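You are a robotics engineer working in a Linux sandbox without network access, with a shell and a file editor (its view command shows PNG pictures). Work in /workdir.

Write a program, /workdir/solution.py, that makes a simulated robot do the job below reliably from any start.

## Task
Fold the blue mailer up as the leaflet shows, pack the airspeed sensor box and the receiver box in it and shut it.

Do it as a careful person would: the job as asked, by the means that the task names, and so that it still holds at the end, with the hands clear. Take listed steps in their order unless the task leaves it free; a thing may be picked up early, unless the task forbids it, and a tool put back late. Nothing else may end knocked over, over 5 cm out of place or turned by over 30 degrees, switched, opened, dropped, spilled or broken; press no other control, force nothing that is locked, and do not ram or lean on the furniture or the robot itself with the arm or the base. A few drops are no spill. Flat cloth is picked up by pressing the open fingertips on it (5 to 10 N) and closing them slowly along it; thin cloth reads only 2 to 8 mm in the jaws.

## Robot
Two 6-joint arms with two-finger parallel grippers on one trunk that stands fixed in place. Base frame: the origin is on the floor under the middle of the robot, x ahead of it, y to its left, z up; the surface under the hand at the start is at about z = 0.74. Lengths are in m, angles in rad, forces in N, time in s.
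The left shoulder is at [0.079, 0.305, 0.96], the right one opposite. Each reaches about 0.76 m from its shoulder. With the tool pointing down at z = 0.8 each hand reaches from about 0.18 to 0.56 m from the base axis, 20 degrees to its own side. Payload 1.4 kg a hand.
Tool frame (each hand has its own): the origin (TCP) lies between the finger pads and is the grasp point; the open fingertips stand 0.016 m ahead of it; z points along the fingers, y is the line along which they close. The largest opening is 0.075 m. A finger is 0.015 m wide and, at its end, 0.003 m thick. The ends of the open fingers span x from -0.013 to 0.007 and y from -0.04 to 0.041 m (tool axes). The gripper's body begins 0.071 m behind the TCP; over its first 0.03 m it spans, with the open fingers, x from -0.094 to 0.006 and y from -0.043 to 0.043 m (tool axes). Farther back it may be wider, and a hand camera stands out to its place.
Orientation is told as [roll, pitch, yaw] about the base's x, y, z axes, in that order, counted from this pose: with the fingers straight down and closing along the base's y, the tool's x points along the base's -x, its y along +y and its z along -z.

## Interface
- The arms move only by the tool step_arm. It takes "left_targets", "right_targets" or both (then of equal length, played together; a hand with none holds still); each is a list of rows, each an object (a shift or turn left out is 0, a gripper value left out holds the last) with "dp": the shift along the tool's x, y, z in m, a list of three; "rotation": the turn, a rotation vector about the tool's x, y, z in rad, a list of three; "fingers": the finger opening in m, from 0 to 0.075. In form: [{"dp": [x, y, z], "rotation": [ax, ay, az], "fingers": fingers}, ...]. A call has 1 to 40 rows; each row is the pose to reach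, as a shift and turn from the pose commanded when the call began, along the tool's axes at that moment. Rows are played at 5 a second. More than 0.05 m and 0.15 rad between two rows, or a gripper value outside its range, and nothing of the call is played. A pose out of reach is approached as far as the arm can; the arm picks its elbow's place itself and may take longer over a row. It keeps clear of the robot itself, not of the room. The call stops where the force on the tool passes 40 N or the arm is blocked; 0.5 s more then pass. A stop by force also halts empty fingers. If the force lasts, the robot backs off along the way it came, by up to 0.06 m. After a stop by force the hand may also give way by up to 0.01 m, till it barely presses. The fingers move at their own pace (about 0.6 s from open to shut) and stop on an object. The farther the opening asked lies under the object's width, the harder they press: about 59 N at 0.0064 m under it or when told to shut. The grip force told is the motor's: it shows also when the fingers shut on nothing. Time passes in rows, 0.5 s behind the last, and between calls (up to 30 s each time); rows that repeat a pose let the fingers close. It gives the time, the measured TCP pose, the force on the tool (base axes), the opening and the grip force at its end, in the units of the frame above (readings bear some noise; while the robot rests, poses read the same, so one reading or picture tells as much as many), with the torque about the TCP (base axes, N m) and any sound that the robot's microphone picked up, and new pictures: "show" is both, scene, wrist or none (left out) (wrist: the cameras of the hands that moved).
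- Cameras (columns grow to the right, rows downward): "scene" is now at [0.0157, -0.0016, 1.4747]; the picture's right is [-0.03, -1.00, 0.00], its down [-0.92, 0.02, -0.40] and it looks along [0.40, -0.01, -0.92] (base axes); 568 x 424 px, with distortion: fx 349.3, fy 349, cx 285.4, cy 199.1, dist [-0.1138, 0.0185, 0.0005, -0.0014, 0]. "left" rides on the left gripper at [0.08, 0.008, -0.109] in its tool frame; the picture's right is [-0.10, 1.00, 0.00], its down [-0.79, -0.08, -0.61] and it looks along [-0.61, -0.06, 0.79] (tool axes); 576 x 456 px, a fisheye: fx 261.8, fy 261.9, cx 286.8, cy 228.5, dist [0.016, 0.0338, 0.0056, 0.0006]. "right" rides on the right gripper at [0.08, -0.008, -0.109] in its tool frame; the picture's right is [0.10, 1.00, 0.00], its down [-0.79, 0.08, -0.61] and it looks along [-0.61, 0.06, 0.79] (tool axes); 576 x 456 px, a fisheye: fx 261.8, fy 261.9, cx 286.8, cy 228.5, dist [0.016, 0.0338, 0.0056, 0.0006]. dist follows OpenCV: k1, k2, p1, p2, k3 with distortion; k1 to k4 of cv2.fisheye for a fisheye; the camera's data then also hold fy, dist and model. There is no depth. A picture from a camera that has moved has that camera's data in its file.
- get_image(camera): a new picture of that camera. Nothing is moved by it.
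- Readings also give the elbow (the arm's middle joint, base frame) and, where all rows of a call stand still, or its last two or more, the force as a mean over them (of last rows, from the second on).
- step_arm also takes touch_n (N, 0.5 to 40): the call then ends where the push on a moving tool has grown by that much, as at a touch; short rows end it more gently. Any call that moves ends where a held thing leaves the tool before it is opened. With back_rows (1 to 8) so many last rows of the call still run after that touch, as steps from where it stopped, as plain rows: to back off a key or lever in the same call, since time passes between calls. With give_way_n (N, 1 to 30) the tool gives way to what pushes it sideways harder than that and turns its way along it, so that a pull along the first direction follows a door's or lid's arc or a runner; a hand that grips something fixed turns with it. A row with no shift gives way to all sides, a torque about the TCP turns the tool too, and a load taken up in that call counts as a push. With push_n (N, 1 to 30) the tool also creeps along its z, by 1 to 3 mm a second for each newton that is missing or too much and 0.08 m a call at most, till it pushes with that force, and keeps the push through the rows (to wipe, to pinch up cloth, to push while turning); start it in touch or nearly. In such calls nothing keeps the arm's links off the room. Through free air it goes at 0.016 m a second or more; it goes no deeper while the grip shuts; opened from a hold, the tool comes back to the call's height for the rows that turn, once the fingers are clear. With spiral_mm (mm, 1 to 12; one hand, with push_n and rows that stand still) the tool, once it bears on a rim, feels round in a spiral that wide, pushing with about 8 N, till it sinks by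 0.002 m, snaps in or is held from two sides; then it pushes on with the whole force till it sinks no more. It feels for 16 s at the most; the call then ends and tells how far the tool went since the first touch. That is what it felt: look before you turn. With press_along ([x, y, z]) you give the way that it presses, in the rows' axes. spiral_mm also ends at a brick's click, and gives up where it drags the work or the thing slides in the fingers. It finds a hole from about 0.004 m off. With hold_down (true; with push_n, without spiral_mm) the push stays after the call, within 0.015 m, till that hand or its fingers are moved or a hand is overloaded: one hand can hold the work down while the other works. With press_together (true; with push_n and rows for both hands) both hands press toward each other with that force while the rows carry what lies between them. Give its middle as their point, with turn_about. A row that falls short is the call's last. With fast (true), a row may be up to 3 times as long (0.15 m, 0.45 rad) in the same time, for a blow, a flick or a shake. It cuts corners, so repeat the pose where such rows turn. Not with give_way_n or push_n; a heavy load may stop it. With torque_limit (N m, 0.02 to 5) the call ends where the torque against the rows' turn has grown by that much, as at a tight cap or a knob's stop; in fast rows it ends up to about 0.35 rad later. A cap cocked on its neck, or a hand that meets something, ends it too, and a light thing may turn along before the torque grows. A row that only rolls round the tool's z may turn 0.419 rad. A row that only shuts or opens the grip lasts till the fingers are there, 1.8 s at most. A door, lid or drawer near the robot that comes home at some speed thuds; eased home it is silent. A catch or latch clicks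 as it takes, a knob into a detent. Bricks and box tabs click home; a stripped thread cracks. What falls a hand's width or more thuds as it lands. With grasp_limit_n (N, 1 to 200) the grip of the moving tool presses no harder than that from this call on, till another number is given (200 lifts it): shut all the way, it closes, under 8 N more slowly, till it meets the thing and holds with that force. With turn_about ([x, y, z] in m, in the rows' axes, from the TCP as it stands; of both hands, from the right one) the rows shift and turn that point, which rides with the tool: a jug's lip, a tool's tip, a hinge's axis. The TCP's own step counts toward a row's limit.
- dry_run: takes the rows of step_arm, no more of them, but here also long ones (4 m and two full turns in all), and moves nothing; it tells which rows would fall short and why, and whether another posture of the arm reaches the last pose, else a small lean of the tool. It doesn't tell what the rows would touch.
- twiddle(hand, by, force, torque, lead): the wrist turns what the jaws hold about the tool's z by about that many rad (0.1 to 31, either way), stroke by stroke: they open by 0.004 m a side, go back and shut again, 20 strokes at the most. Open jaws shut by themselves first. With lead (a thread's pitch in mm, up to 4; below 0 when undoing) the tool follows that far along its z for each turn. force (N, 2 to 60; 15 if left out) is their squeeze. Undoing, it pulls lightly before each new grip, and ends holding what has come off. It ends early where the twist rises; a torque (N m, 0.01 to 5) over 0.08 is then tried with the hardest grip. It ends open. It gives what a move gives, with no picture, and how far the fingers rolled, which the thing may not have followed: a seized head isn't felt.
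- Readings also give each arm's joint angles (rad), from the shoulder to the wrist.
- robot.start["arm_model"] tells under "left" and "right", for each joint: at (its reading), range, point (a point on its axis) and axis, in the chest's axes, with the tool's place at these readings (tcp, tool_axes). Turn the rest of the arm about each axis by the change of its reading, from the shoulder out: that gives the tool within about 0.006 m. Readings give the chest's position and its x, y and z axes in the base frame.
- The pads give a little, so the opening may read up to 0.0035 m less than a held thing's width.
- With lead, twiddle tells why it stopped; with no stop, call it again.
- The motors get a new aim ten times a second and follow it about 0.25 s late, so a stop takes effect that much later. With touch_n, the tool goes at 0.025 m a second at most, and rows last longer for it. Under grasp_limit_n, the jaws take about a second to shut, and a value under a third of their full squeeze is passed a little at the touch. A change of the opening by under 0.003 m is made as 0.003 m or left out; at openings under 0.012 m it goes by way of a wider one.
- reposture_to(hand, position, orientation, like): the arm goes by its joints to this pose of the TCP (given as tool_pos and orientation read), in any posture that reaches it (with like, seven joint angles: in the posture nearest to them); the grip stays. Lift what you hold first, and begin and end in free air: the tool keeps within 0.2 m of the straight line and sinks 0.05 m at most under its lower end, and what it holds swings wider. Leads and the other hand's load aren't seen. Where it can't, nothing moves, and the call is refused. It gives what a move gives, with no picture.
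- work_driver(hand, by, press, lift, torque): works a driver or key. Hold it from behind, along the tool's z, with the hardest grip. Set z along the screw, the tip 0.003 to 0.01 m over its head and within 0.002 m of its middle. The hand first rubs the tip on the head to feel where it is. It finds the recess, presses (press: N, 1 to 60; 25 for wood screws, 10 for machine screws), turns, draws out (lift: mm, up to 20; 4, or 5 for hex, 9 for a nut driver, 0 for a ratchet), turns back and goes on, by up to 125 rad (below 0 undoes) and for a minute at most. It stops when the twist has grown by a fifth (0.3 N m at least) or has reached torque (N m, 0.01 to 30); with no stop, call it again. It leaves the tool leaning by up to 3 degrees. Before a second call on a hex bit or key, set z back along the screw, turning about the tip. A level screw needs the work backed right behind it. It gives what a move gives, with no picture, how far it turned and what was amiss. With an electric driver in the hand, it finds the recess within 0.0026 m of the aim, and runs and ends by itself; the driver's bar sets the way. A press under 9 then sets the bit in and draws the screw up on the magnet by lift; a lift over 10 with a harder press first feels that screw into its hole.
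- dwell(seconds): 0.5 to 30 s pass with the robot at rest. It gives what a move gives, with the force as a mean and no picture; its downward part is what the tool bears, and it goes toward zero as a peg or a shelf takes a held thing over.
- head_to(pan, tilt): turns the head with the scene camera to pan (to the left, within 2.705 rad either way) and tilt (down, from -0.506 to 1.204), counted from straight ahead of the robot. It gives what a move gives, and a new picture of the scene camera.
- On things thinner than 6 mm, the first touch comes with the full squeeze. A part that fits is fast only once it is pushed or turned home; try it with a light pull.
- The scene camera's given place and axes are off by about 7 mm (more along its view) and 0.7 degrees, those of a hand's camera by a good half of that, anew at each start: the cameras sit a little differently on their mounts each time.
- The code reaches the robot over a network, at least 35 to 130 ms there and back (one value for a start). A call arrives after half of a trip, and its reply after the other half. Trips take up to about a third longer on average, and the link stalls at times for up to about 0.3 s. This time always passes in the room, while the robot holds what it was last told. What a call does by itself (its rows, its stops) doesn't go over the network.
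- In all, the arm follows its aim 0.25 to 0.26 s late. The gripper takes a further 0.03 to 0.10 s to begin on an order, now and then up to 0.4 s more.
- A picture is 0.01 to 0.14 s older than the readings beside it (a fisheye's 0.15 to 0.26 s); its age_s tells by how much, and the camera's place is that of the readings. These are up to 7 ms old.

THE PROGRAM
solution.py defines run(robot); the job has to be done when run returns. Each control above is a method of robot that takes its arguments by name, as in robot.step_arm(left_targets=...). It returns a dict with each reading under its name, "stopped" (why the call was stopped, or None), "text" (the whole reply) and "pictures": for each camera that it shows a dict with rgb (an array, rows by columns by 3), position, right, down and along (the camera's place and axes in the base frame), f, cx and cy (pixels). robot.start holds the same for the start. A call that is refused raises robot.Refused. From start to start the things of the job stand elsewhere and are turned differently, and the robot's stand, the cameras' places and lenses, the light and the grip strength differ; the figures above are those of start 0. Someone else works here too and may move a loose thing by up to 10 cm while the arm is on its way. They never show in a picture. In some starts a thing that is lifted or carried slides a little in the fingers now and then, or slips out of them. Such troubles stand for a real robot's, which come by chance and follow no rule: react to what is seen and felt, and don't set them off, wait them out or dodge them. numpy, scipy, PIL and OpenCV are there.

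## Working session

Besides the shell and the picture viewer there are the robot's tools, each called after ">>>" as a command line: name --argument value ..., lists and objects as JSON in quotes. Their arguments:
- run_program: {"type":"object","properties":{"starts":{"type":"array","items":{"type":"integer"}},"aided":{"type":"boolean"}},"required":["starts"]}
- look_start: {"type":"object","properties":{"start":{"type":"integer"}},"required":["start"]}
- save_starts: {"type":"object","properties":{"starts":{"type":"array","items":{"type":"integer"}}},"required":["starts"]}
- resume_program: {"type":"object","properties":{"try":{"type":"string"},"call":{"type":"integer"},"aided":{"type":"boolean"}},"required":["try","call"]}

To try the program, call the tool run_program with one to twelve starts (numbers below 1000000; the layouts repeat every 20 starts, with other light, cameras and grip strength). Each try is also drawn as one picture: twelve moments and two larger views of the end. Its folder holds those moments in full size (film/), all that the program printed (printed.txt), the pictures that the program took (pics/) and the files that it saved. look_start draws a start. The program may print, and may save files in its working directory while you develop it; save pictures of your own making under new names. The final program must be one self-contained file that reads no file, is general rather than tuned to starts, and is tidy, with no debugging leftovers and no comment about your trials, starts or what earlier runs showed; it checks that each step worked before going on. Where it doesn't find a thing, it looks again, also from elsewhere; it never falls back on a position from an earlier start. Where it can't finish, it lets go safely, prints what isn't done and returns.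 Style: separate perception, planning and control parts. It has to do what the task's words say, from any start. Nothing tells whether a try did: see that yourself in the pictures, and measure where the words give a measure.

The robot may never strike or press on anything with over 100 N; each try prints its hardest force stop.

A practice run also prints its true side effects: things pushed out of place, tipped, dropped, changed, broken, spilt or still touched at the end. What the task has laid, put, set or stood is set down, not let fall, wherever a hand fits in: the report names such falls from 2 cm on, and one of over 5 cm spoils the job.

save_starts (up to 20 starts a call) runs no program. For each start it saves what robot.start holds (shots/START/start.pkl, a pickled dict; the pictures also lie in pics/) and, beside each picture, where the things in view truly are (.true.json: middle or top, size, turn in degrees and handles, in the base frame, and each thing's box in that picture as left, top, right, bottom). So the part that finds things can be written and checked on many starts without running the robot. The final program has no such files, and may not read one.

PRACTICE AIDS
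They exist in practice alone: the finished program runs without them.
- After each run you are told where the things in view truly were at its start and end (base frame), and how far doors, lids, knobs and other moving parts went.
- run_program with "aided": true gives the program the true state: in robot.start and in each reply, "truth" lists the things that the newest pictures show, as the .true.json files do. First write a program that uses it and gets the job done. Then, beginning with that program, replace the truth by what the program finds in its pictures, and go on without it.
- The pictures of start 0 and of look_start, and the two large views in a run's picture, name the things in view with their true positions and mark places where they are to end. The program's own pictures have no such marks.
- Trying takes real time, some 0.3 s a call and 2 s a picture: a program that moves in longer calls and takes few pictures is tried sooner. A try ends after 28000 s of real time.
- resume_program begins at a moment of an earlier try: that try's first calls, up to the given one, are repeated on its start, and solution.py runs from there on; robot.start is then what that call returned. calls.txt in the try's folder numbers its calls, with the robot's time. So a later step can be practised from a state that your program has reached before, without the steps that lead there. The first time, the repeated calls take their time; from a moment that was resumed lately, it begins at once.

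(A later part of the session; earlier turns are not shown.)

```bash
cd /workdir && ls && wc -l src/* dev/*.py && cat mk.py
```

```text
dev
mk.py
pics
runs
shots
solution.py
src
start0
tmp
    95 src/p1_geometry.py
   163 src/p2_models.py
   324 src/p3_vision.py
   308 src/p4_arms.py
   315 src/p5_plans.py
   377 src/p6_job.py
    24 dev/cam.py
    10 dev/chk.py
     8 dev/ed.py
    94 dev/geo.py
    20 dev/gripview.py
    58 dev/h.py
    30 dev/kcal.py
   178 dev/lib.py
    32 dev/mock.py
     7 dev/mock2.py
    37 dev/mock3.py
    10 dev/mos.py
   106 dev/ops.py
    37 dev/opt.py
    47 dev/outl.py
    45 dev/real.py
   178 dev/seq.py
     8 dev/show.py
    25 dev/stiff.py
    94 dev/tail.py
    13 dev/tips.py
    12 dev/tr.py
    10 dev/wr.py
  2665 total
# python mk.py [clean] [K=V ...]
import sys,glob
src=''.join(open(f).read() for f in sorted(glob.glob('/workdir/src/p*.py')))
o=dict(CHEAT='True',VERBOSE='False',RESUME='None',LAST='99'); o.update(a.split('=',1) for a in sys.argv[1:] if '=' in a)
if 'clean' not in sys.argv: src+='\n'+'\n'.join(f'{k}={v}' for k,v in o.items())+open('/workdir/dev/tail.py').read()
open('/workdir/solution.py','w').write(src)
```

```bash
cd /workdir && cat src/p1_geometry.py src/p2_models.py
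```

```text
"""Folds a blue mailer, packs two small boxes in it and shuts it.

Lengths are in mm, angles in degrees and forces in N, unless stated otherwise.
The table frame is the base frame raised to the table top. The mailer frame lies under
the middle of the mailer's floor, with x towards the lid. Motions are planned for the
left hand and the left half of the mailer, and mirrored for the right.
"""
import re
from copy import copy
from dataclasses import dataclass, field, replace

import cv2
import numpy as np
from numpy.linalg import inv, norm
from scipy.ndimage import map_coordinates
from scipy.optimize import least_squares
from scipy.spatial.transform import Rotation

HANDS = ("left", "right")
OTHER = {"left": "right", "right": "left"}
SIGN = {"left": 1, "right": -1}
TABLE_HEIGHT = 740.0


class Trouble(Exception):
    """Something did not go as planned."""


# ----------------------------------------------------------------------------------------
# Geometry
# ----------------------------------------------------------------------------------------

X, Y, Z = np.eye(3)
FINGERS_DOWN = np.diag([-1.0, 1.0, -1.0])


def vec(*values):
    return np.array(values, float)


def cos_sin(angle):
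    return np.cos(np.radians(angle)), np.sin(np.radians(angle))


def turn(vector):
    """Rotation matrix of a rotation vector."""
    return cv2.Rodrigues(np.radians(np.asarray(vector, float)))[0]


def turn_vector(matrix):
    return np.degrees(Rotation.from_matrix(matrix).as_rotvec())


def nearest_turn(matrix):
    u, _, vt = np.linalg.svd(np.asarray(matrix, float))
    return u @ vt


def frame(rotation=np.eye(3), origin=(0, 0, 0)):
    result = np.eye(4)
    result[:3, :3], result[:3, 3] = rotation, origin
    return result


def flat_frame(x, y, yaw):
    return frame(turn(yaw * Z), (x, y, 0))


def hinge_frame(point, axis, angle):
    rotation = turn(angle * axis)
    return frame(rotation, point - rotation @ point)


def apply(transform, points):
    return np.asarray(points, float) @ transform[:3, :3].T + transform[:3, 3]


def twist(point, axis):
    """Spatial velocity of a turn by one degree about a line."""
    return np.radians(np.r_[axis, np.cross(point, axis)])


def slide(direction):
    """Spatial velocity of a shift by one mm."""
    return np.r_[0, 0, 0, direction]


def rectangle(x0, x1, y0, y1):
    return [(x0, y0), (x1, y0), (x1, y1), (x0, y1)]


def mirrored(half):
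    """Whole outline from its left half."""
    return half + [(x, -y) for x, y in half[::-1]]

# ----------------------------------------------------------------------------------------
# Shapes of the mailer, the boxes and the hands
# ----------------------------------------------------------------------------------------

CARD = 2.6
WALL_X, SIDE_Y, WALL_HEIGHT = 56.4, 93.2, 63.1
LID_X, TUCK_X = 119.3, 229.2
EAR_Y, INNER_Y, INNER_END, WING_Y, WING_END = 90.0, 163.0, 223.6, 82.0, 136.0


@dataclass
class Panel:
    """A piece of the flat blank, hinged on its parent."""
    parent: str
    pivot: np.ndarray
    axis: np.ndarray
    outline: np.ndarray


def make_panels():
    """The floor, walls, lid and tuck, and the side panels named "left ear" and so on."""
    def panel(parent, x, y, axis, outline):
        return Panel(parent, vec(x, y, CARD / 2), axis, np.array(outline, float))

    panels = {
        "floor": panel(None, 0, 0, Z, rectangle(-WALL_X, WALL_X, -SIDE_Y, SIDE_Y)),
        "front": panel("floor", -WALL_X, 0, Y, mirrored(
            [(-109.5, 2), (-112.4, 7), (-119.5, 10), (-119.5, EAR_Y), (-WALL_X, EAR_Y)])),
        "back": panel("floor", WALL_X, 0, -Y, rectangle(WALL_X, LID_X, -EAR_Y, EAR_Y)),
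        "lid": panel("back", LID_X, 0, -Y, rectangle(LID_X, TUCK_X, -WING_Y, WING_Y)),
        "tuck": panel("lid", TUCK_X, 0, -Y, mirrored(
            [(TUCK_X, 77.6), (268, 77.6), (278, 75), (285.3, 67.6), (288, 57.6)])),
    }
    ear = [(59.6, EAR_Y), (117.2, EAR_Y), (115.6, 119), (101.2, 141.6), (60, 141.6)]
    wing = [(120.4, WING_Y), (126.8, 100), (135, 111.5), (144, 120), (156, 129), (168.8, WING_END),
            (204, WING_END), (223, 84), (223, WING_Y)]
    for side in HANDS:
        for name, parent, y, outline in (
                ("back ear", "back", EAR_Y, ear),
                ("front ear", "front", EAR_Y, [(-x, y) for x, y in ear]),
                ("outer", "floor", SIDE_Y, rectangle(-57.2, 57.2, SIDE_Y, 156.3)),
                ("top", side + " outer", 156.3, rectangle(-53.4, 53.4, 156.3, INNER_Y)),
                ("inner", side + " top", INNER_Y,
                 [(-53.4, INNER_Y), (53.4, INNER_Y), (50.6, INNER_END), (-50.6, INNER_END)]),
                ("wing", "lid", WING_Y, wing)):
            panels[f"{side} {name}"] = panel(parent, 0, SIGN[side] * y, SIGN[side] * X,
                                             np.array(outline) * [1, SIGN[side]])
    return panels


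PANELS = make_panels()
PANEL_NUMBER = {name: number for number, name in enumerate(PANELS)}


def carried_by(crease):
    """Names of the panels that turn with a crease."""
    return [crease] + [name for child, panel in PANELS.items() if panel.parent == crease
                       for name in carried_by(child)]


def panel_frames(angles, pose=np.eye(4)):
    """For each panel, the frame that takes its points from the flat blank to where they are."""
    frames = {None: pose}
    for name, panel in PANELS.items():
        frames[name] = frames[panel.parent] @ hinge_frame(panel.pivot, panel.axis, angles.get(name, 0))
    return {name: frames[name] for name in PANELS}


class Blank:
    """The flat blank as a map of its panels and as points along their edges."""
    CORNER = vec(-130, -235)

    def __init__(self):
        self.map = np.full((860, 940), -1, np.int16)
        points, normals, owners = [], [], []
        for number, panel in enumerate(PANELS.values()):
            corners = panel.outline
            cv2.fillPoly(self.map, [np.int32(2 * (corners - self.CORNER))[:, ::-1]], number)
            way = np.sign(cv2.contourArea(np.float32(corners), oriented=True))
            for a, b in zip(corners, np.roll(corners, -1, 0)):
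                count = int(norm(b - a) / 5)
                for t in (np.arange(count) + 0.5) / max(count, 1):
                    points.append([*(a + t * (b - a)), CARD / 2])
                    normals.append(way * vec(b[1] - a[1], a[0] - b[0], 0) / norm(b - a))
                    owners.append(number)
        self.points, self.normals, self.owners = np.array(points), np.array(normals), np.array(owners)
        self.cut = self.panel_at(self.points + 1.2 * self.normals) < 0
        self.rims = [np.array([[*(a + t * (b - a)), CARD / 2]
                               for a, b in zip(panel.outline, np.roll(panel.outline, -1, 0))
                               for t in np.arange(0, 1, 1 / (1 + int(norm(b - a) / 25)))])
                     for panel in PANELS.values()]

    def panel_at(self, points):
        cell = np.clip(2 * (points[:, :2] - self.CORNER), 0, np.array(self.map.shape) - 1).astype(int)
        return self.map[cell[:, 0], cell[:, 1]]

    def depth(self, frames, eye, points):
        """How far along the ray to each point the first panel is met; 1 is at the point."""
        nearest = np.full(len(points), np.inf)
        for number, placed in enumerate(frames.values()):
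            origin = apply(inv(placed), eye)
            rays = (points - eye) @ placed[:3, :3]
            along = (CARD / 2 - origin[2]) / (rays[:, 2] + 1e-9)
            hit = (along > 0) & (self.panel_at(origin + along[:, None] * rays) == number)
            nearest = np.where(hit, np.minimum(nearest, along), nearest)
        return nearest


BLANK = Blank()


@dataclass
class Mailer:
    """Where the mailer is (x, y, yaw) and how far each crease is folded."""
    place: np.ndarray
    angles: dict = field(default_factory=dict)
    lift: np.ndarray = field(default_factory=lambda: np.zeros(3))   # height, roll and pitch of its floor

    @property
    def pose(self):
        return flat_frame(*self.place)

    @property
    def frames(self):
        return panel_frames(self.angles, self.pose @ frame(turn([*self.lift[1:], 0]), self.lift[0] * Z))

    def __getitem__(self, crease):
        return self.angles.get(crease, 0.0)

    def folded(self, angles):
        return replace(self, angles={**self.angles, **angles})

    def faces(self):
        return [apply(placed, rim) for placed, rim in zip(self.frames.values(), BLANK.rims)]


@dataclass
class Item:
    """A box to be packed; its place is x, y and the yaw of its long side."""
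    name: str
    colour: str
    size: np.ndarray
    place: np.ndarray = None

    def corners(self, place):
        return apply(flat_frame(*place), block(*(self.size[0] / 2 * vec(-1, 1)),
                                               *(self.size[1] / 2 * vec(-1, 1)), 0, self.size[2]))


def block(x0, x1, y0, y1, z0, z1):
    return np.array([(x, y, z) for x in (x0, x1) for y in (y0, y1) for z in (z0, z1)], float)


def hand_parts(opening):
    """Convex pieces of a hand, in its tool frame."""
    parts = [block(-94, 6, -43, 43, -101, -71), block(-77, -11, -33, 33, -270, -101)]
    for sign in (1, -1):
        sections = [[(x, sign * (opening / 2 + y), z) for x in (x0, x1) for y in (0, thickness)]
                    for z, x0, x1, thickness in ((16, -8, 3, 2.5), (-12, -29, 4, 6), (-42, -55, 6, 17),
                                                 (-58, -99, 7, 23), (-72, -99, 8, 23))]
        parts += [np.array(a + b, float) for a, b in zip(sections, sections[1:])]
    return parts
```

```bash
cd /workdir && cat src/p3_vision.py
```

```text
# ----------------------------------------------------------------------------------------
# Perception
# ----------------------------------------------------------------------------------------

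JOINT_PLAY = vec(0.1, 0.12, 0.15, 0.3, 0.3, 0.3)      # scatter of the true joints from view to view
ERROR_SPREAD = vec(0.7, 0.7, 0.7, 3.5, 3.5, 3.5, 3, 3, 3, 0.4, 0.4, 0.4)
MOUNT_SPREAD = vec(3, 3, 3, 0.4, 0.4, 0.4)
TIP_MARK = vec(5.5, 1.5, 12.5)                         # the corner of a fingertip that the camera sees


class View:
    """One picture of a hand camera, with the arms as they stood."""

    def __init__(self, arms, hand, picture):
        self.arm, self.picture = arms[hand], picture
        self.joints, self.opening, self.play = self.arm.joints, self.arm.opening, np.zeros(6)
        axes = nearest_turn(np.transpose([picture["right"], picture["down"], picture["along"]]))
        self.on_tool = inv(self.arm.reading) @ frame(axes, 1000 * np.array(picture["position"]) - TABLE_HEIGHT * Z)
        self.stance = [(arm, arm.joints, arm.opening) for arm in arms.arm.values()]
        red, green, blue = np.moveaxis(cv2.GaussianBlur(picture["rgb"].astype(np.float32), (0, 0), 0.7), 2, 0)
        self.contrast = blue - red
        self.blueness = (blue - red) / (blue + red + 10)
        self.yellowness = (green - blue) / (green + blue + 10)
        self.redness = (red - green) / (red + green + 10)
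        self.brightness = (red + green + blue) / 3
        self.locate()
        self.mask_robot()

    def locate(self):
        """Places the camera by the arm's calibration."""
        arm = self.arm
        tool, points, axes = arm.chain.forward(self.joints + self.play)
        tips = TIP_MARK * [1, 0, 1]
        self.camera = tool @ hinge_frame(tips, arm.errors[9:], 1) @ self.on_tool @ frame(turn(arm.mount[3:]), arm.mount[:3])
        self.camera[2, 3] += arm.sag
        self.eye = self.camera[:3, 3]
        self.joint_twists = np.array([twist(point, axis) for point, axis in zip(points, axes)])
        zeroed, points, axes = arm.chain.forward(ZEROED_JOINTS)
        drifts = [slide(np.radians(np.cross(axis, zeroed[:3, 3] - point))) for point, axis in zip(points, axes)]
        self.error_twists = np.vstack([self.joint_twists - drifts, [slide(axis) for axis in (X, Y, Z)],
                                       [twist(apply(tool, tips), axis) for axis in tool[:3, :3].T]])

    def project(self, points):
        x, y, z = np.moveaxis((points - self.eye) @ self.camera[:3, :3], -1, 0)
        radius = np.hypot(x, y) + 1e-9
        angle = np.minimum(np.arctan2(radius, z), 1.7)
        lens = self.picture
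        scale = angle * np.polyval([*lens["dist"][3::-1], 1], angle ** 2) / radius
        return np.stack([lens["f"] * x * scale + lens["cx"], lens["fy"] * y * scale + lens["cy"]], -1)

    def mask_robot(self):
        """Marks the pixels that show neither the robot nor the lens's dark rim."""
        usable = np.zeros(self.brightness.shape, np.uint8)
        cv2.circle(usable, (int(self.picture["cx"]), int(self.picture["cy"])), 295, 1, -1)
        for arm, joints, opening in self.stance:
            tool = arm.chain.forward(joints)[0]
            parts = hand_parts(opening) + ([] if arm is self.arm else [block(55, 105, -25, 25, -145, -95)])
            for part in parts:
                cloud = np.vstack([part] + [(part + np.roll(part, k, 0)) / 2 for k in range(1, 5)])
                cloud = apply(tool, cloud)
                cloud = cloud[(cloud - self.eye) @ self.camera[:3, 2] > 0]
                if len(cloud) > 2:
                    cv2.fillConvexPoly(usable, cv2.convexHull(np.int32(self.project(cloud))), 0)
        self.usable = cv2.erode(usable, np.ones((7, 7), np.uint8), borderValue=0).astype(np.float32)
        self.evidence = {}

    def share(self, colour):
        """For each pixel, from 0 to 1, whether it has that colour."""
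        def ramp(values, low, high):
            return np.clip((values - low) / (high - low), 0, 1)

        if colour == "blue":
            return ramp(self.blueness, 0.1, 0.2)
        yellow = ramp(self.yellowness - 2.2 * self.redness, 0.0, 0.12) * ramp(self.yellowness, 0.15, 0.25)
        if colour == "yellow":
            return yellow
        if colour == "brown":
            return ramp(-self.blueness, 0.14, 0.22) * (1 - yellow)
        table = np.median(np.r_[self.blueness[self.blueness < -0.2], -0.3])
        return ramp(-np.abs(self.blueness - table - 0.28), -0.085, -0.055) * ramp(self.brightness, 35, 60)

    def agreement(self, colour, polygons):
        """Pixels of that colour under the polygons, less the others there."""
        if colour not in self.evidence:
            self.evidence[colour] = cv2.resize((2 * self.share(colour) - 1) * self.usable, None, fx=0.5, fy=0.5,
                                               interpolation=cv2.INTER_AREA)
        cover = np.zeros(self.evidence[colour].shape, np.uint8)
        for polygon in polygons:
            cv2.fillPoly(cover, [np.int32(8 * polygon - 4)], 1, shift=4)
        return float((cover * self.evidence[colour]).sum())

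    def sample(self, image, pixels):
        return map_coordinates(image, [pixels[..., 1], pixels[..., 0]], order=1)

    def expected_edges(self, mailer, names):
        """Points of these panels at which a blue face should be seen to end, and their way across the edge."""
        frames = mailer.frames
        chosen = np.isin(BLANK.owners, [PANEL_NUMBER[name] for name in names])
        owners, cut = BLANK.owners[chosen], BLANK.cut[chosen, None]
        placed = np.array(list(frames.values()))[owners]
        middle = np.einsum("nij,nj->ni", placed[:, :3, :3], BLANK.points[chosen]) + placed[:, :3, 3]
        outward = np.einsum("nij,nj->ni", placed[:, :3, :3], BLANK.normals[chosen])
        distance = norm(self.eye - middle, axis=1, keepdims=True)
        sight = (self.eye - middle) / distance
        facing = (placed[:, :3, 2] * sight).sum(1, keepdims=True)
        face = placed[:, :3, 2] * np.sign(facing)
        across = np.cross(np.cross(face, outward), sight)
        across /= norm(across, axis=1, keepdims=True) + 1e-9
        points = middle + CARD / 2 * np.where(cut, face, across)
        pixel = distance / self.picture["f"]
        open_view = BLANK.depth(frames, self.eye, points - 2 * pixel * across) > 1 - (3 + 3 / np.abs(facing[:, 0]).clip(0.2)) / distance[:, 0]
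        beyond = BLANK.depth(frames, self.eye, points + 3 * pixel * across)
        rim_shows = cut[:, 0] & (CARD * (outward * sight).sum(1) > 1.3 * pixel[:, 0]) & (beyond > 1 - 4 / distance[:, 0])
        keep = open_view & (np.isinf(beyond) | rim_shows) & (np.abs(facing[:, 0]) > 0.12)
        keep &= self.sample(self.usable, self.project(points)) > 0.99
        return points[keep], across[keep], np.cross(face, outward)[keep], owners[keep]

    def find_edges(self, mailer, reach, names=PANELS):
        """How many pixels beyond each expected edge the nearest real one lies (NaN for none),
        and how the expected one moves with a twist of its panel."""
        points, across, along, owners = self.expected_edges(mailer, names)
        pixels = self.project(points)
        slope = np.stack([self.project(points + 0.1 * axis) - pixels for axis in (X, Y, Z)], -1) / 0.1
        normal = np.einsum("nij,nj->ni", slope, along)[:, ::-1] * [1, -1]
        normal *= np.sign(np.einsum("ni,nij,nj->n", normal, slope, across))[:, None] / (norm(normal, axis=1, keepdims=True) + 1e-9)
        steps = np.arange(-reach - 3.0, reach + 3.5)
        lines = pixels[:, None] + steps[:, None] * normal[:, None]
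        contrast, blue, usable = (self.sample(image, lines) for image in (self.contrast, self.blueness, self.usable))
        fall = contrast[:, :-2] - contrast[:, 2:]
        before, here, after = fall[:, 1:-3], fall[:, 2:-2], fall[:, 3:-1]
        inside, outside = blue[:, 1:-5], np.minimum(blue[:, 4:-2], blue[:, 5:-1])
        found = (here >= before) & (here > after) & (inside > 0.15) & (outside < 0.45 * inside) & (usable[:, 6:] > 0.99)
        where = steps[3:-3] + 0.5 * (after - before) / np.maximum(2 * here - before - after, 1e-6)
        where = np.where(found, where, np.inf)
        offsets = where[np.arange(len(where)), np.abs(where).argmin(1)] if len(where) else np.zeros(0)
        gradient = np.einsum("ni,nij->nj", normal, slope)
        return np.where(np.isfinite(offsets), offsets, np.nan), np.hstack([np.cross(points, gradient), gradient]), owners


def climb(score, values, steps, rounds=4):
    """Pattern search for the highest score, halving the steps from round to round."""
    values, best = np.array(values, float), score(values)
    for scale in 0.5 ** np.arange(rounds):
        for _ in range(12):
            before = best
            for step in np.diag(steps) * scale:
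                for trial in (values + step, values - step):
                    if (result := score(trial)) > best:
                        values, best = trial, result
                        break
            if best == before:
                break
    return values, best


def largest_patch(mask):
    count, labels, stats, _ = cv2.connectedComponentsWithStats(mask.astype(np.uint8))
    if count < 2:
        raise Trouble("nothing is to be seen where it is looked for")
    return labels == 1 + stats[1:, cv2.CC_STAT_AREA].argmax()


def mailer_agreement(views, mailer):
    faces = mailer.faces()
    points, splits = np.vstack(faces), np.cumsum([len(face) for face in faces])[:-1]
    return sum(view.agreement("blue", np.split(view.project(points), splits)) for view in views)


def fit_edges(views, mailer, spreads, reaches, calibrate=False, lift=0.01):
    """Fits the mailer's place, the creases named in `spreads` and, if asked, the arms' calibration.

    Returns the mailer, the share of its expected edges that was seen, and each crease's uncertainty.
    """
    creases, first = list(spreads), mailer
    arms = list(dict.fromkeys(view.arm for view in views)) if calibrate else []
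    spread = np.concatenate([[50, 50, 20, 1.5 * lift, lift, lift], list(spreads.values())] + [ERROR_SPREAD for _ in arms]
                            + [JOINT_PLAY for _ in views])
    arm_start = 6 + len(creases)
    view_start = arm_start + 12 * len(arms)
    values = np.concatenate([np.zeros(arm_start)] + [arm.errors for arm in arms]
                            + [view.play for view in views])
    for reach in reaches:
        frames = mailer.frames
        middle, axes = mailer.pose[:3, 3], mailer.pose[:3, :3].T
        place_twists = np.array([slide(X), slide(Y), twist(middle, Z), slide(Z), twist(middle, axes[0]), twist(middle, axes[1])])
        rows, offsets = [], []
        for number, view in enumerate(views):
            found, wrench, owners = view.find_edges(mailer, reach)
            jacobian = np.zeros((len(found), len(values)))
            jacobian[:, :6] = wrench @ place_twists.T
            for column, name in enumerate(creases, 6):
                hinge = twist(apply(frames[name], PANELS[name].pivot), frames[name][:3, :3] @ PANELS[name].axis)
                jacobian[:, column] = wrench @ hinge * np.isin(owners, [PANEL_NUMBER[n] for n in carried_by(name)])
            if calibrate:
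                column = arm_start + 12 * arms.index(view.arm)
                jacobian[:, column:column + 12] = -wrench @ view.error_twists.T
            jacobian[:, view_start + 6 * number:][:, :6] = -wrench @ view.joint_twists.T
            rows.append(jacobian)
            offsets.append(found)
        offsets = np.concatenate(offsets)
        seen = ~np.isnan(offsets)
        jacobian, offsets = np.vstack(rows)[seen], offsets[seen]
        scale, step = max(reach / 4, 0.7), np.zeros(len(values))
        for _ in range(5):
            weight = 1 / (1 + ((offsets - jacobian @ step) / scale) ** 2) / (2 * scale) ** 2
            information = (jacobian.T * weight) @ jacobian + np.diag(spread ** -2.0)
            step = np.linalg.solve(information, (jacobian.T * weight) @ offsets - values / spread ** 2)
        values += step
        mailer = Mailer(first.place + values[:3], {**first.angles, **{
            name: first[name] + change for name, change in zip(creases, values[6:])}}, first.lift + values[3:6])
        for arm, part in zip(arms, values[arm_start:view_start].reshape(-1, 12)):
            arm.calibrate(part)
        for view, play in zip(views, values[view_start:].reshape(-1, 6)):
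            view.play = play.copy()
            view.locate()
    share = (np.abs(offsets - jacobian @ step) < 1.5).sum() / max(len(seen), 1)
    return mailer, share, dict(zip(creases, np.sqrt(np.diag(inv(information)))[6:]))


def fit_mount(views):
    """Finds how one camera sits on its hand, from its open fingertips before changing backgrounds."""
    view, arm = views[0], views[0].arm
    image = np.median([each.brightness + np.abs(each.contrast) for each in views], 0)
    marks = apply(arm.chain.forward(view.joints)[0],
                  [(TIP_MARK + view.opening / 2 * Y) * [1, sign, 1] for sign in (1, -1)])
    seen = []
    for corner in np.int32(view.project(marks)) - 30:
        patch = cv2.resize(image[corner[1]:, corner[0]:][:60, :60], None, fx=4, fy=4)
        dark = patch < (np.percentile(patch, 3) + np.median(patch[:160])) / 2
        seen.append(corner + (np.argwhere(largest_patch(dark))[:480, ::-1].mean(0) - 1.5) / 4)

    def misfit(mount):
        arm.mount = mount
        view.locate()
        return np.r_[(view.project(marks) - seen).ravel() / 0.4, mount / MOUNT_SPREAD]

    result = least_squares(misfit, np.zeros(6))
    arm.mount = result.x if result.cost < 20 else np.zeros(6)
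    for each in views:
        each.locate()
    return result.cost < 20


class TableMap:
    """A grid over the table in reach, onto which views are laid."""
    STEP = 4.0
    CORNER = vec(100, -480)

    def __init__(self):
        self.cells = np.dstack(np.meshgrid(np.arange(100, 760, self.STEP), np.arange(-480, 480, self.STEP), indexing="ij"))

    def votes(self, views, colours, height):
        """For each cell, the share of the views that show one of the colours at that height over it."""
        points = np.dstack([self.cells, np.full(self.cells.shape[:2], height)])
        total, count = 0, 0.02
        for view in views:
            pixels = view.project(points)
            weight = view.sample(view.usable, pixels) * ((view.eye[2] - height) / norm(view.eye - points, axis=2)) ** 2
            total += weight * view.sample(np.minimum(sum(view.share(colour) for colour in colours), 1), pixels)
            count += weight
        return total / count

    def cover(self, outlines, margin=0):
        """The cells under the convex hulls of some point sets, and up to a margin around them."""
        mask = np.zeros(self.cells.shape[:2], np.uint8)
        for outline in outlines:
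            corners = (np.asarray(outline)[:, :2] - self.CORNER) / self.STEP
            cv2.fillConvexPoly(mask, cv2.convexHull(np.int32(16 * corners[:, ::-1])), 1, shift=4)
        return self.STEP * cv2.distanceTransform(1 - mask, cv2.DIST_L2, 5) <= margin


TABLE = TableMap()


def find_blank(views):
    """Finds the flat blank and, from its edges in all the views, calibrates both arms."""
    middle = TABLE.cells[largest_patch(TABLE.votes(views, ["blue"], CARD) > 0.6)].mean(0)
    guesses = [vec(*(middle - 55 * np.array(cos_sin(yaw))), yaw) for yaw in range(-180, 180, 15)]
    guess = max(guesses, key=lambda place: mailer_agreement(views[:6], Mailer(place)))
    place, _ = climb(lambda place: mailer_agreement(views, Mailer(place)), guess, [16, 16, 6], rounds=2)
    mailer, _, _ = fit_edges(views, Mailer(place), {}, (40, 30, 20, 14, 10, 6), calibrate=True)
    for view in views:
        view.mask_robot()
    return fit_edges(views, mailer, {}, (8, 5, 3, 3), calibrate=True)[:2]


def follow_mailer(views, mailer, ranges, lift):
    """Finds the mailer again near its last place, with the named creases anywhere in their ranges."""
    place, _ = climb(lambda place: mailer_agreement(views, Mailer(place, mailer.angles)), mailer.place, [24, 24, 8], rounds=4)
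    spreads = {name: (high - low) / 3 for name, (low, high) in ranges.items()}
    return fit_edges(views, Mailer(place, mailer.angles), spreads, (10, 6, 4, 3), lift=lift)[:2]


def find_item(views, item, within=np.inf):
    """The place of a box, looked for up to some distance from its last one."""
    votes = TABLE.votes(views, [item.colour], item.size[2]).astype(np.float32)
    grid = np.dstack(np.meshgrid(*[TABLE.STEP * np.arange(-16, 17)] * 2, indexing="ij"))
    near = np.isinf(within) or norm(TABLE.cells - item.place[:2], axis=2) < within
    matches = []
    for yaw in range(0, 180, 10):
        local = grid @ turn(yaw * Z)[:2, :2]
        beyond = np.dstack([local, -local]) - np.tile(item.size[:2], 2) / 2
        outside = beyond.max(2)
        bands = [(beyond.argmax(2) == side) & (outside > 6) & (outside < 20) for side in range(4)]
        top, *sides = (cv2.filter2D(votes, -1, np.float32(area / area.sum())) for area in [outside < 0] + bands)
        match = (top - (np.mean(sides, 0) + np.max(sides, 0)) / 2) * near
        matches.append((match.max(), *TABLE.cells.reshape(-1, 2)[match.argmax()], yaw))
    quality, *guess = max(matches)
    if quality < 0.5:
        raise Trouble(f"the {item.name} is not to be seen")

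    def agreement(place):
        corners = item.corners(place)
        return sum(view.agreement(item.colour, [cv2.convexHull(np.float32(view.project(corners)))]) for view in views)

    return climb(agreement, guess, [4, 4, 6])[0]


def find_clear_table(views, mailer, items):
    """The cells of the table that bear nothing, or just the mailer or a box."""
    bare = TABLE.votes(views, ["brown", "blue"], 0) > 0.5
    bare |= TABLE.cover(mailer.faces(), 6) | TABLE.cover([item.corners(item.place) for item in items], 22)
    return largest_patch(cv2.morphologyEx(bare.astype(np.uint8), cv2.MORPH_OPEN, np.ones((9, 9), np.uint8)))
```

```bash
cd /workdir && cat src/p4_arms.py
```

```text
# ----------------------------------------------------------------------------------------
# Control
# ----------------------------------------------------------------------------------------

DRIVEN_JOINTS = [0, 1, 3, 4, 5, 6]
JOINT_STIFFNESS = vec(80, 80, 80, 12, 12, 10) * 1000 * np.pi / 180   # N mm per degree
JOINT_LAG = vec(0.12, 0.25, 0.25, 0.2, 0.18, 0.16)                   # by which friction holds a joint back
MOST_LEAD = 140.0, 23.5                                              # of command over tool, lest it count as blocked
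READY_JOINTS = vec(15, 25, 100, 35, 80, 0)
ZEROED_JOINTS = vec(0, 53, 134, -6, 75, 1)                           # where the tool's read position is best
FINGER_END = 16.0


class Chain:
    """Kinematics of one arm in the table frame."""

    def __init__(self, start, hand):
        model = start["arm_model"][hand]
        chest = frame(nearest_turn(np.transpose(start["chest axes"])),
                      1000 * np.array(start["chest position"]) - TABLE_HEIGHT * Z)
        self.reference = np.degrees(model["at"])[DRIVEN_JOINTS]
        self.points = apply(chest, 1000 * np.array(model["point"])[DRIVEN_JOINTS])
        axes = np.array(model["axis"])[DRIVEN_JOINTS] @ chest[:3, :3].T
        self.axes = axes / norm(axes, axis=1, keepdims=True)
        self.tool = chest @ frame(nearest_turn(np.transpose(model["tool_axes"])),
                                  1000 * np.array(model["tcp"]))
        self.low, self.high = np.degrees(model["range"])[DRIVEN_JOINTS].T

    def corrected(self, offsets, shift):
        """The chain that gives the true tool frame from joint readings with these offsets."""
        drift = self.forward(ZEROED_JOINTS + offsets)[0] - self.forward(ZEROED_JOINTS)[0]
        move, chain = frame(origin=shift - drift[:3, 3]), copy(self)
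        chain.reference, chain.points, chain.tool = self.reference - offsets, apply(move, self.points), move @ self.tool
        return chain

    def forward(self, joints):
        """The tool frame, and a point and the direction of each joint axis."""
        link, points, axes = np.eye(4), [], []
        for point, axis, angle in zip(self.points, self.axes, joints - self.reference):
            points.append(apply(link, point))
            axes.append(link[:3, :3] @ axis)
            link = link @ hinge_frame(point, axis, angle)
        return link @ self.tool, np.array(points), np.array(axes)

    def inverse(self, tool, joints, at=(0, 0, 0), margin=0.0):
        """Joints for a tool frame. Near a joint limit the tool leans so that its point `at` stays.

        Also returns how far that point misses and by how much the tool leans.
        """
        low, high = self.low + margin, self.high - margin
        low[2] += 2 * margin
        goal, weight = apply(tool, at), vec(1, 1, 1, 0.35, 0.35, 0.35)
        for _ in range(60):
            now, points, axes = self.forward(joints)
            point = apply(now, at)
            error = np.r_[goal - point, turn_vector(tool[:3, :3] @ now[:3, :3].T)]
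            jacobian = np.vstack([np.radians(np.cross(axes, point - points)).T, axes.T])
            free = np.ones(6, bool)
            while True:
                moving = jacobian * weight[:, None] * free
                step = np.linalg.solve(moving.T @ moving + 1e-5 * np.eye(6), moving.T @ (error * weight))
                stuck = ((joints <= low) & (step < 0)) | ((joints >= high) & (step > 0))
                if not stuck.any():
                    break
                free &= ~stuck
            step *= 15 / max(np.abs(step).max(), 15)
            before, joints = joints, np.clip(joints + step, low, high)
            if np.abs(joints - before).max() < 1e-3:
                break
        return joints, norm(error[:3]), norm(error[3:])


@dataclass
class Aim:
    """The tool's point `at` is to be at `point` and to exert `force` there."""
    point: np.ndarray
    attitude: np.ndarray
    opening: float = 0.0
    force: np.ndarray = field(default_factory=lambda: np.zeros(3))
    at: np.ndarray = field(default_factory=lambda: FINGER_END * Z)

    @property
    def tool(self):
        return frame(self.attitude, self.point - self.attitude @ self.at)

    def moved(self, transform):
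        rotation = transform[:3, :3]
        return Aim(apply(transform, self.point), rotation @ self.attitude, self.opening,
                   rotation @ self.force, self.at)

    def for_hand(self, hand):
        flip = vec(1, SIGN[hand], 1)
        return Aim(self.point * flip, self.attitude * flip * flip[:, None], self.opening,
                   self.force * flip, self.at * flip)

    def pushing(self, *force):
        return replace(self, force=vec(*force))

    def opened(self, opening):
        return replace(self, opening=opening)

    def shifted(self, *shift):
        """The same pose elsewhere, in free air."""
        return replace(self, point=self.point + shift, force=np.zeros(3))

    def landing(self):
        """Aims that come down gently on this one."""
        return [self.shifted(0, 0, height) for height in (20, 9, 5, 1)] + [self]

    def backed(self, distance):
        return self.shifted(*(-distance * self.attitude[:, 2]))

    def steps_to(self, goal, stride):
        """Evenly spaced aims from here to the goal."""
        start = apply(self.tool, goal.at)
        swing = turn_vector(self.attitude.T @ goal.attitude)
        count = 1 + int(max(norm(goal.point - start) / stride, norm(swing) / max(0.21 * stride, 2),
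                            norm((goal.tool - self.tool)[:3, 3]) / 35, norm(goal.force - self.force) / 3))
        return [Aim(start + t * (goal.point - start), self.attitude @ turn(t * swing),
                    self.opening + t * (goal.opening - self.opening),
                    self.force + t * (goal.force - self.force), goal.at)
                for t in np.arange(1, count + 1) / count]


def attitude(yaw=0, roll=0, pitch=0):
    """Yaw swings the camera from the robot's side outward, roll leans the hand outward
    (at yaw 90 away from the robot) and pitch lowers the camera."""
    return turn(-yaw * Z) @ turn(-roll * X) @ turn(-pitch * Y) @ FINGERS_DOWN


def aim(x, y, z, yaw=0, roll=0, pitch=0, opening=0.0):
    return Aim(vec(x, y, z), attitude(yaw, roll, pitch), opening)


@dataclass
class Row:
    """An aim, the joints for it and the way they last turned, and the frame to command."""
    aim: Aim
    joints: np.ndarray
    heading: np.ndarray
    command: np.ndarray

    def split_to(self, row):
        """The next row, with more before it if it is too far for one."""
        step = inv(self.command) @ row.command
        shift, swing = step[:3, 3], turn_vector(step[:3, :3])
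        count = 1 + int(max(norm(shift) / 48, norm(swing) / 8.4))
        return [replace(row, command=self.command @ frame(turn(t * swing), t * shift))
                for t in np.arange(1, count + 1) / count]


class Arm:
    """What is known of one arm: its last command, its readings and their errors."""

    def __init__(self, start, hand):
        self.hand, self.read_chain = hand, Chain(start, hand)
        self.mount = np.zeros(6)          # shift and turn of the camera on its mount
        self.sag = 0.0                    # how much lower the fingers are felt to be than the camera tells
        self.calibrate(np.zeros(12))
        self.note(start)
        self.anchor()

    def calibrate(self, errors):
        """Errors: of the six joint readings, of the arm's place and of the camera's turn about the fingertips."""
        self.errors = errors.copy()
        self.chain = self.read_chain.corrected(errors[:6], errors[6:9] - self.sag * Z)

    def note(self, reply):
        hand = self.hand
        self.reading = frame(Rotation.from_euler("xyz", reply[hand + "_orientation"]).as_matrix() @ FINGERS_DOWN,
                             1000 * np.array(reply[hand + "_tool_pos"]) - TABLE_HEIGHT * Z)
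        rough = np.degrees(reply[hand + "_joint angles"])[DRIVEN_JOINTS]
        self.joints = self.read_chain.inverse(self.reading, rough, margin=-3)[0]
        self.opening = 1000 * reply[hand + "_gripper_width"]

    def anchor(self):
        """Takes the place where the arm is for the one that it was told."""
        tool = self.tool
        here = Aim(apply(tool, FINGER_END * Z), tool[:3, :3], float(np.clip(self.opening, 0, 75)))
        self.last = Row(here, self.joints, np.zeros(6), self.reading)

    def restate(self):
        """Brings the last aim in line with a new calibration."""
        tool = self.chain.forward(self.last.joints)[0]
        self.last.aim = replace(self.aim, point=apply(tool, self.aim.at), attitude=tool[:3, :3])

    @property
    def tool(self):
        return self.chain.forward(self.joints)[0]

    @property
    def aim(self):
        return self.last.aim

    @property
    def miss(self):
        return apply(self.tool, self.aim.at) - self.aim.point

    @property
    def softness(self):
        """By how many mm the aimed point gives way to each N."""
        tool, points, axes = self.chain.forward(self.joints)
        levers = np.cross(axes, apply(tool, self.aim.at) - points)
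        return levers.T * np.radians(1 / JOINT_STIFFNESS) @ levers + 0.8 * np.eye(3)

    def reaches(self, goal, lean=3):
        _, miss, leaning = self.chain.inverse(goal.tool, READY_JOINTS, goal.at, margin=6)
        return miss < 2 and leaning < lean

    def plan(self, aims, stride):
        """Rows that take the soft joints through the aims, against their friction and the forces."""
        rows = [self.last]
        for goal in aims:
            for step in rows[-1].aim.steps_to(goal, stride):
                joints, miss, lean = self.chain.inverse(step.tool, rows[-1].joints, step.at, margin=6)
                if miss > 5 or lean > 25:
                    raise Trouble(f"a place is out of the {self.hand} arm's reach")
                tool, points, axes = self.chain.forward(joints)
                torque = np.cross(axes, apply(tool, step.at) - points) @ step.force
                heading = np.clip(rows[-1].heading + 2 * (joints - rows[-1].joints), -1, 1)
                lead = torque / JOINT_STIFFNESS
                lead /= max(1, norm(np.radians(lead) @ np.cross(axes, tool[:3, 3] - points)) / MOST_LEAD[0],
                            norm(lead @ axes) / MOST_LEAD[1])
                told = np.clip(joints + lead + heading * JOINT_LAG, self.chain.low + 1, self.chain.high - 1)
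                rows += rows[-1].split_to(Row(step, joints, heading, self.read_chain.forward(told)[0]))
        return rows[1:]


class Arms:
    """Plays aims, given in the table frame, on both arms."""

    def __init__(self, robot):
        self.robot = robot
        self.arm = {hand: Arm(robot.start, hand) for hand in HANDS}
        self.clicks = 0

    def __getitem__(self, hand):
        return self.arm[hand]

    def call(self, control, **options):
        try:
            reply = getattr(self.robot, control)(**options)
        except self.robot.Refused as refusal:
            raise Trouble(f"refused: {refusal}") from refusal
        if control != "get_image":
            for arm in self.arm.values():
                arm.note(reply)
        self.clicks += sum(line.count("click") for line in reply["text"].splitlines() if "heard" in line)
        return reply

    def picture(self, hand):
        return self.call("get_image", camera=hand)["pictures"][hand]

    def wait(self, seconds):
        self.call("dwell", seconds=seconds)

    def play(self, paths, stride=30, rest=1, holding=False, **options):
        """Moves each named hand through its aims and rests for some rows.

        Unless the hand is `holding` something, it goes on when a thing leaves its fingers.
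        """
        plans = {hand: self[hand].plan(aims, stride) for hand, aims in paths.items()}
        count = max(map(len, plans.values())) + rest
        plans = {hand: plan + plan[-1:] * (count - len(plan)) for hand, plan in plans.items()}
        while count:
            reply = self.send({hand: plan[:40] for hand, plan in plans.items()}, **options)
            done, stop = min(count, 40), reply["stopped"] or ("out of reach" in reply["text"] and "a row fell short")
            if stop:
                for hand in plans:
                    self[hand].anchor()
                if holding or "held thing" not in stop:
                    raise Trouble(stop)
                done = min(int(re.search(r"row (\d+)", stop).group(1)), done) - 1
                ways = {hand: self[hand].last.split_to(plan[done]) for hand, plan in plans.items()}
                longest = max(map(len, ways.values()))
                plans = {hand: way + way[-1:] * (longest - len(way)) + plans[hand][done + 1:]
                         for hand, way in ways.items()}
            else:
                plans = {hand: plan[done:] for hand, plan in plans.items()}
            count = max(map(len, plans.values()))

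    def track(self, hand, aims, limit, mask=np.eye(3), **options):
        """Goes from aim to aim, adding up to `limit` to their force as the hand is found to lag."""
        arm, extra = self[hand], np.zeros(3)
        for goal, part in zip(aims, np.broadcast_to(mask, (len(aims), 3, 3))):
            self.play({hand: [replace(goal, force=goal.force + part @ extra)]}, rest=0, **options)
            extra = part @ extra - 0.7 * np.linalg.pinv(part @ arm.softness @ part, 1e-3) @ arm.miss
            extra *= limit / max(norm(extra), limit)

    def send(self, plans, **options):
        for hand, plan in plans.items():
            origin = inv(self[hand].last.command)
            steps = [(origin @ row.command, row.aim.opening) for row in plan]
            options[hand + "_targets"] = [
                dict(dp=(step[:3, 3] / 1000).tolist(), rotation=np.radians(turn_vector(step[:3, :3])).tolist(),
                     fingers=float(np.clip(opening, 0, 75)) / 1000) for step, opening in steps]
        reply = self.call("step_arm", show="none", **options)
        for hand, plan in plans.items():
            self[hand].last = plan[-1]
        return reply

    def resync(self, hand):
        """Tells the arm its last command outright; rows are relative and lose it at a stop."""
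        command = self[hand].last.command
        self.call("reposture_to", hand=hand, position=((command[:3, 3] + TABLE_HEIGHT * Z) / 1000).tolist(),
                  orientation=Rotation.from_matrix(command[:3, :3] @ FINGERS_DOWN).as_euler("xyz").tolist(),
                  like=np.insert(np.radians(self[hand].last.joints), 2, 0).tolist())
```

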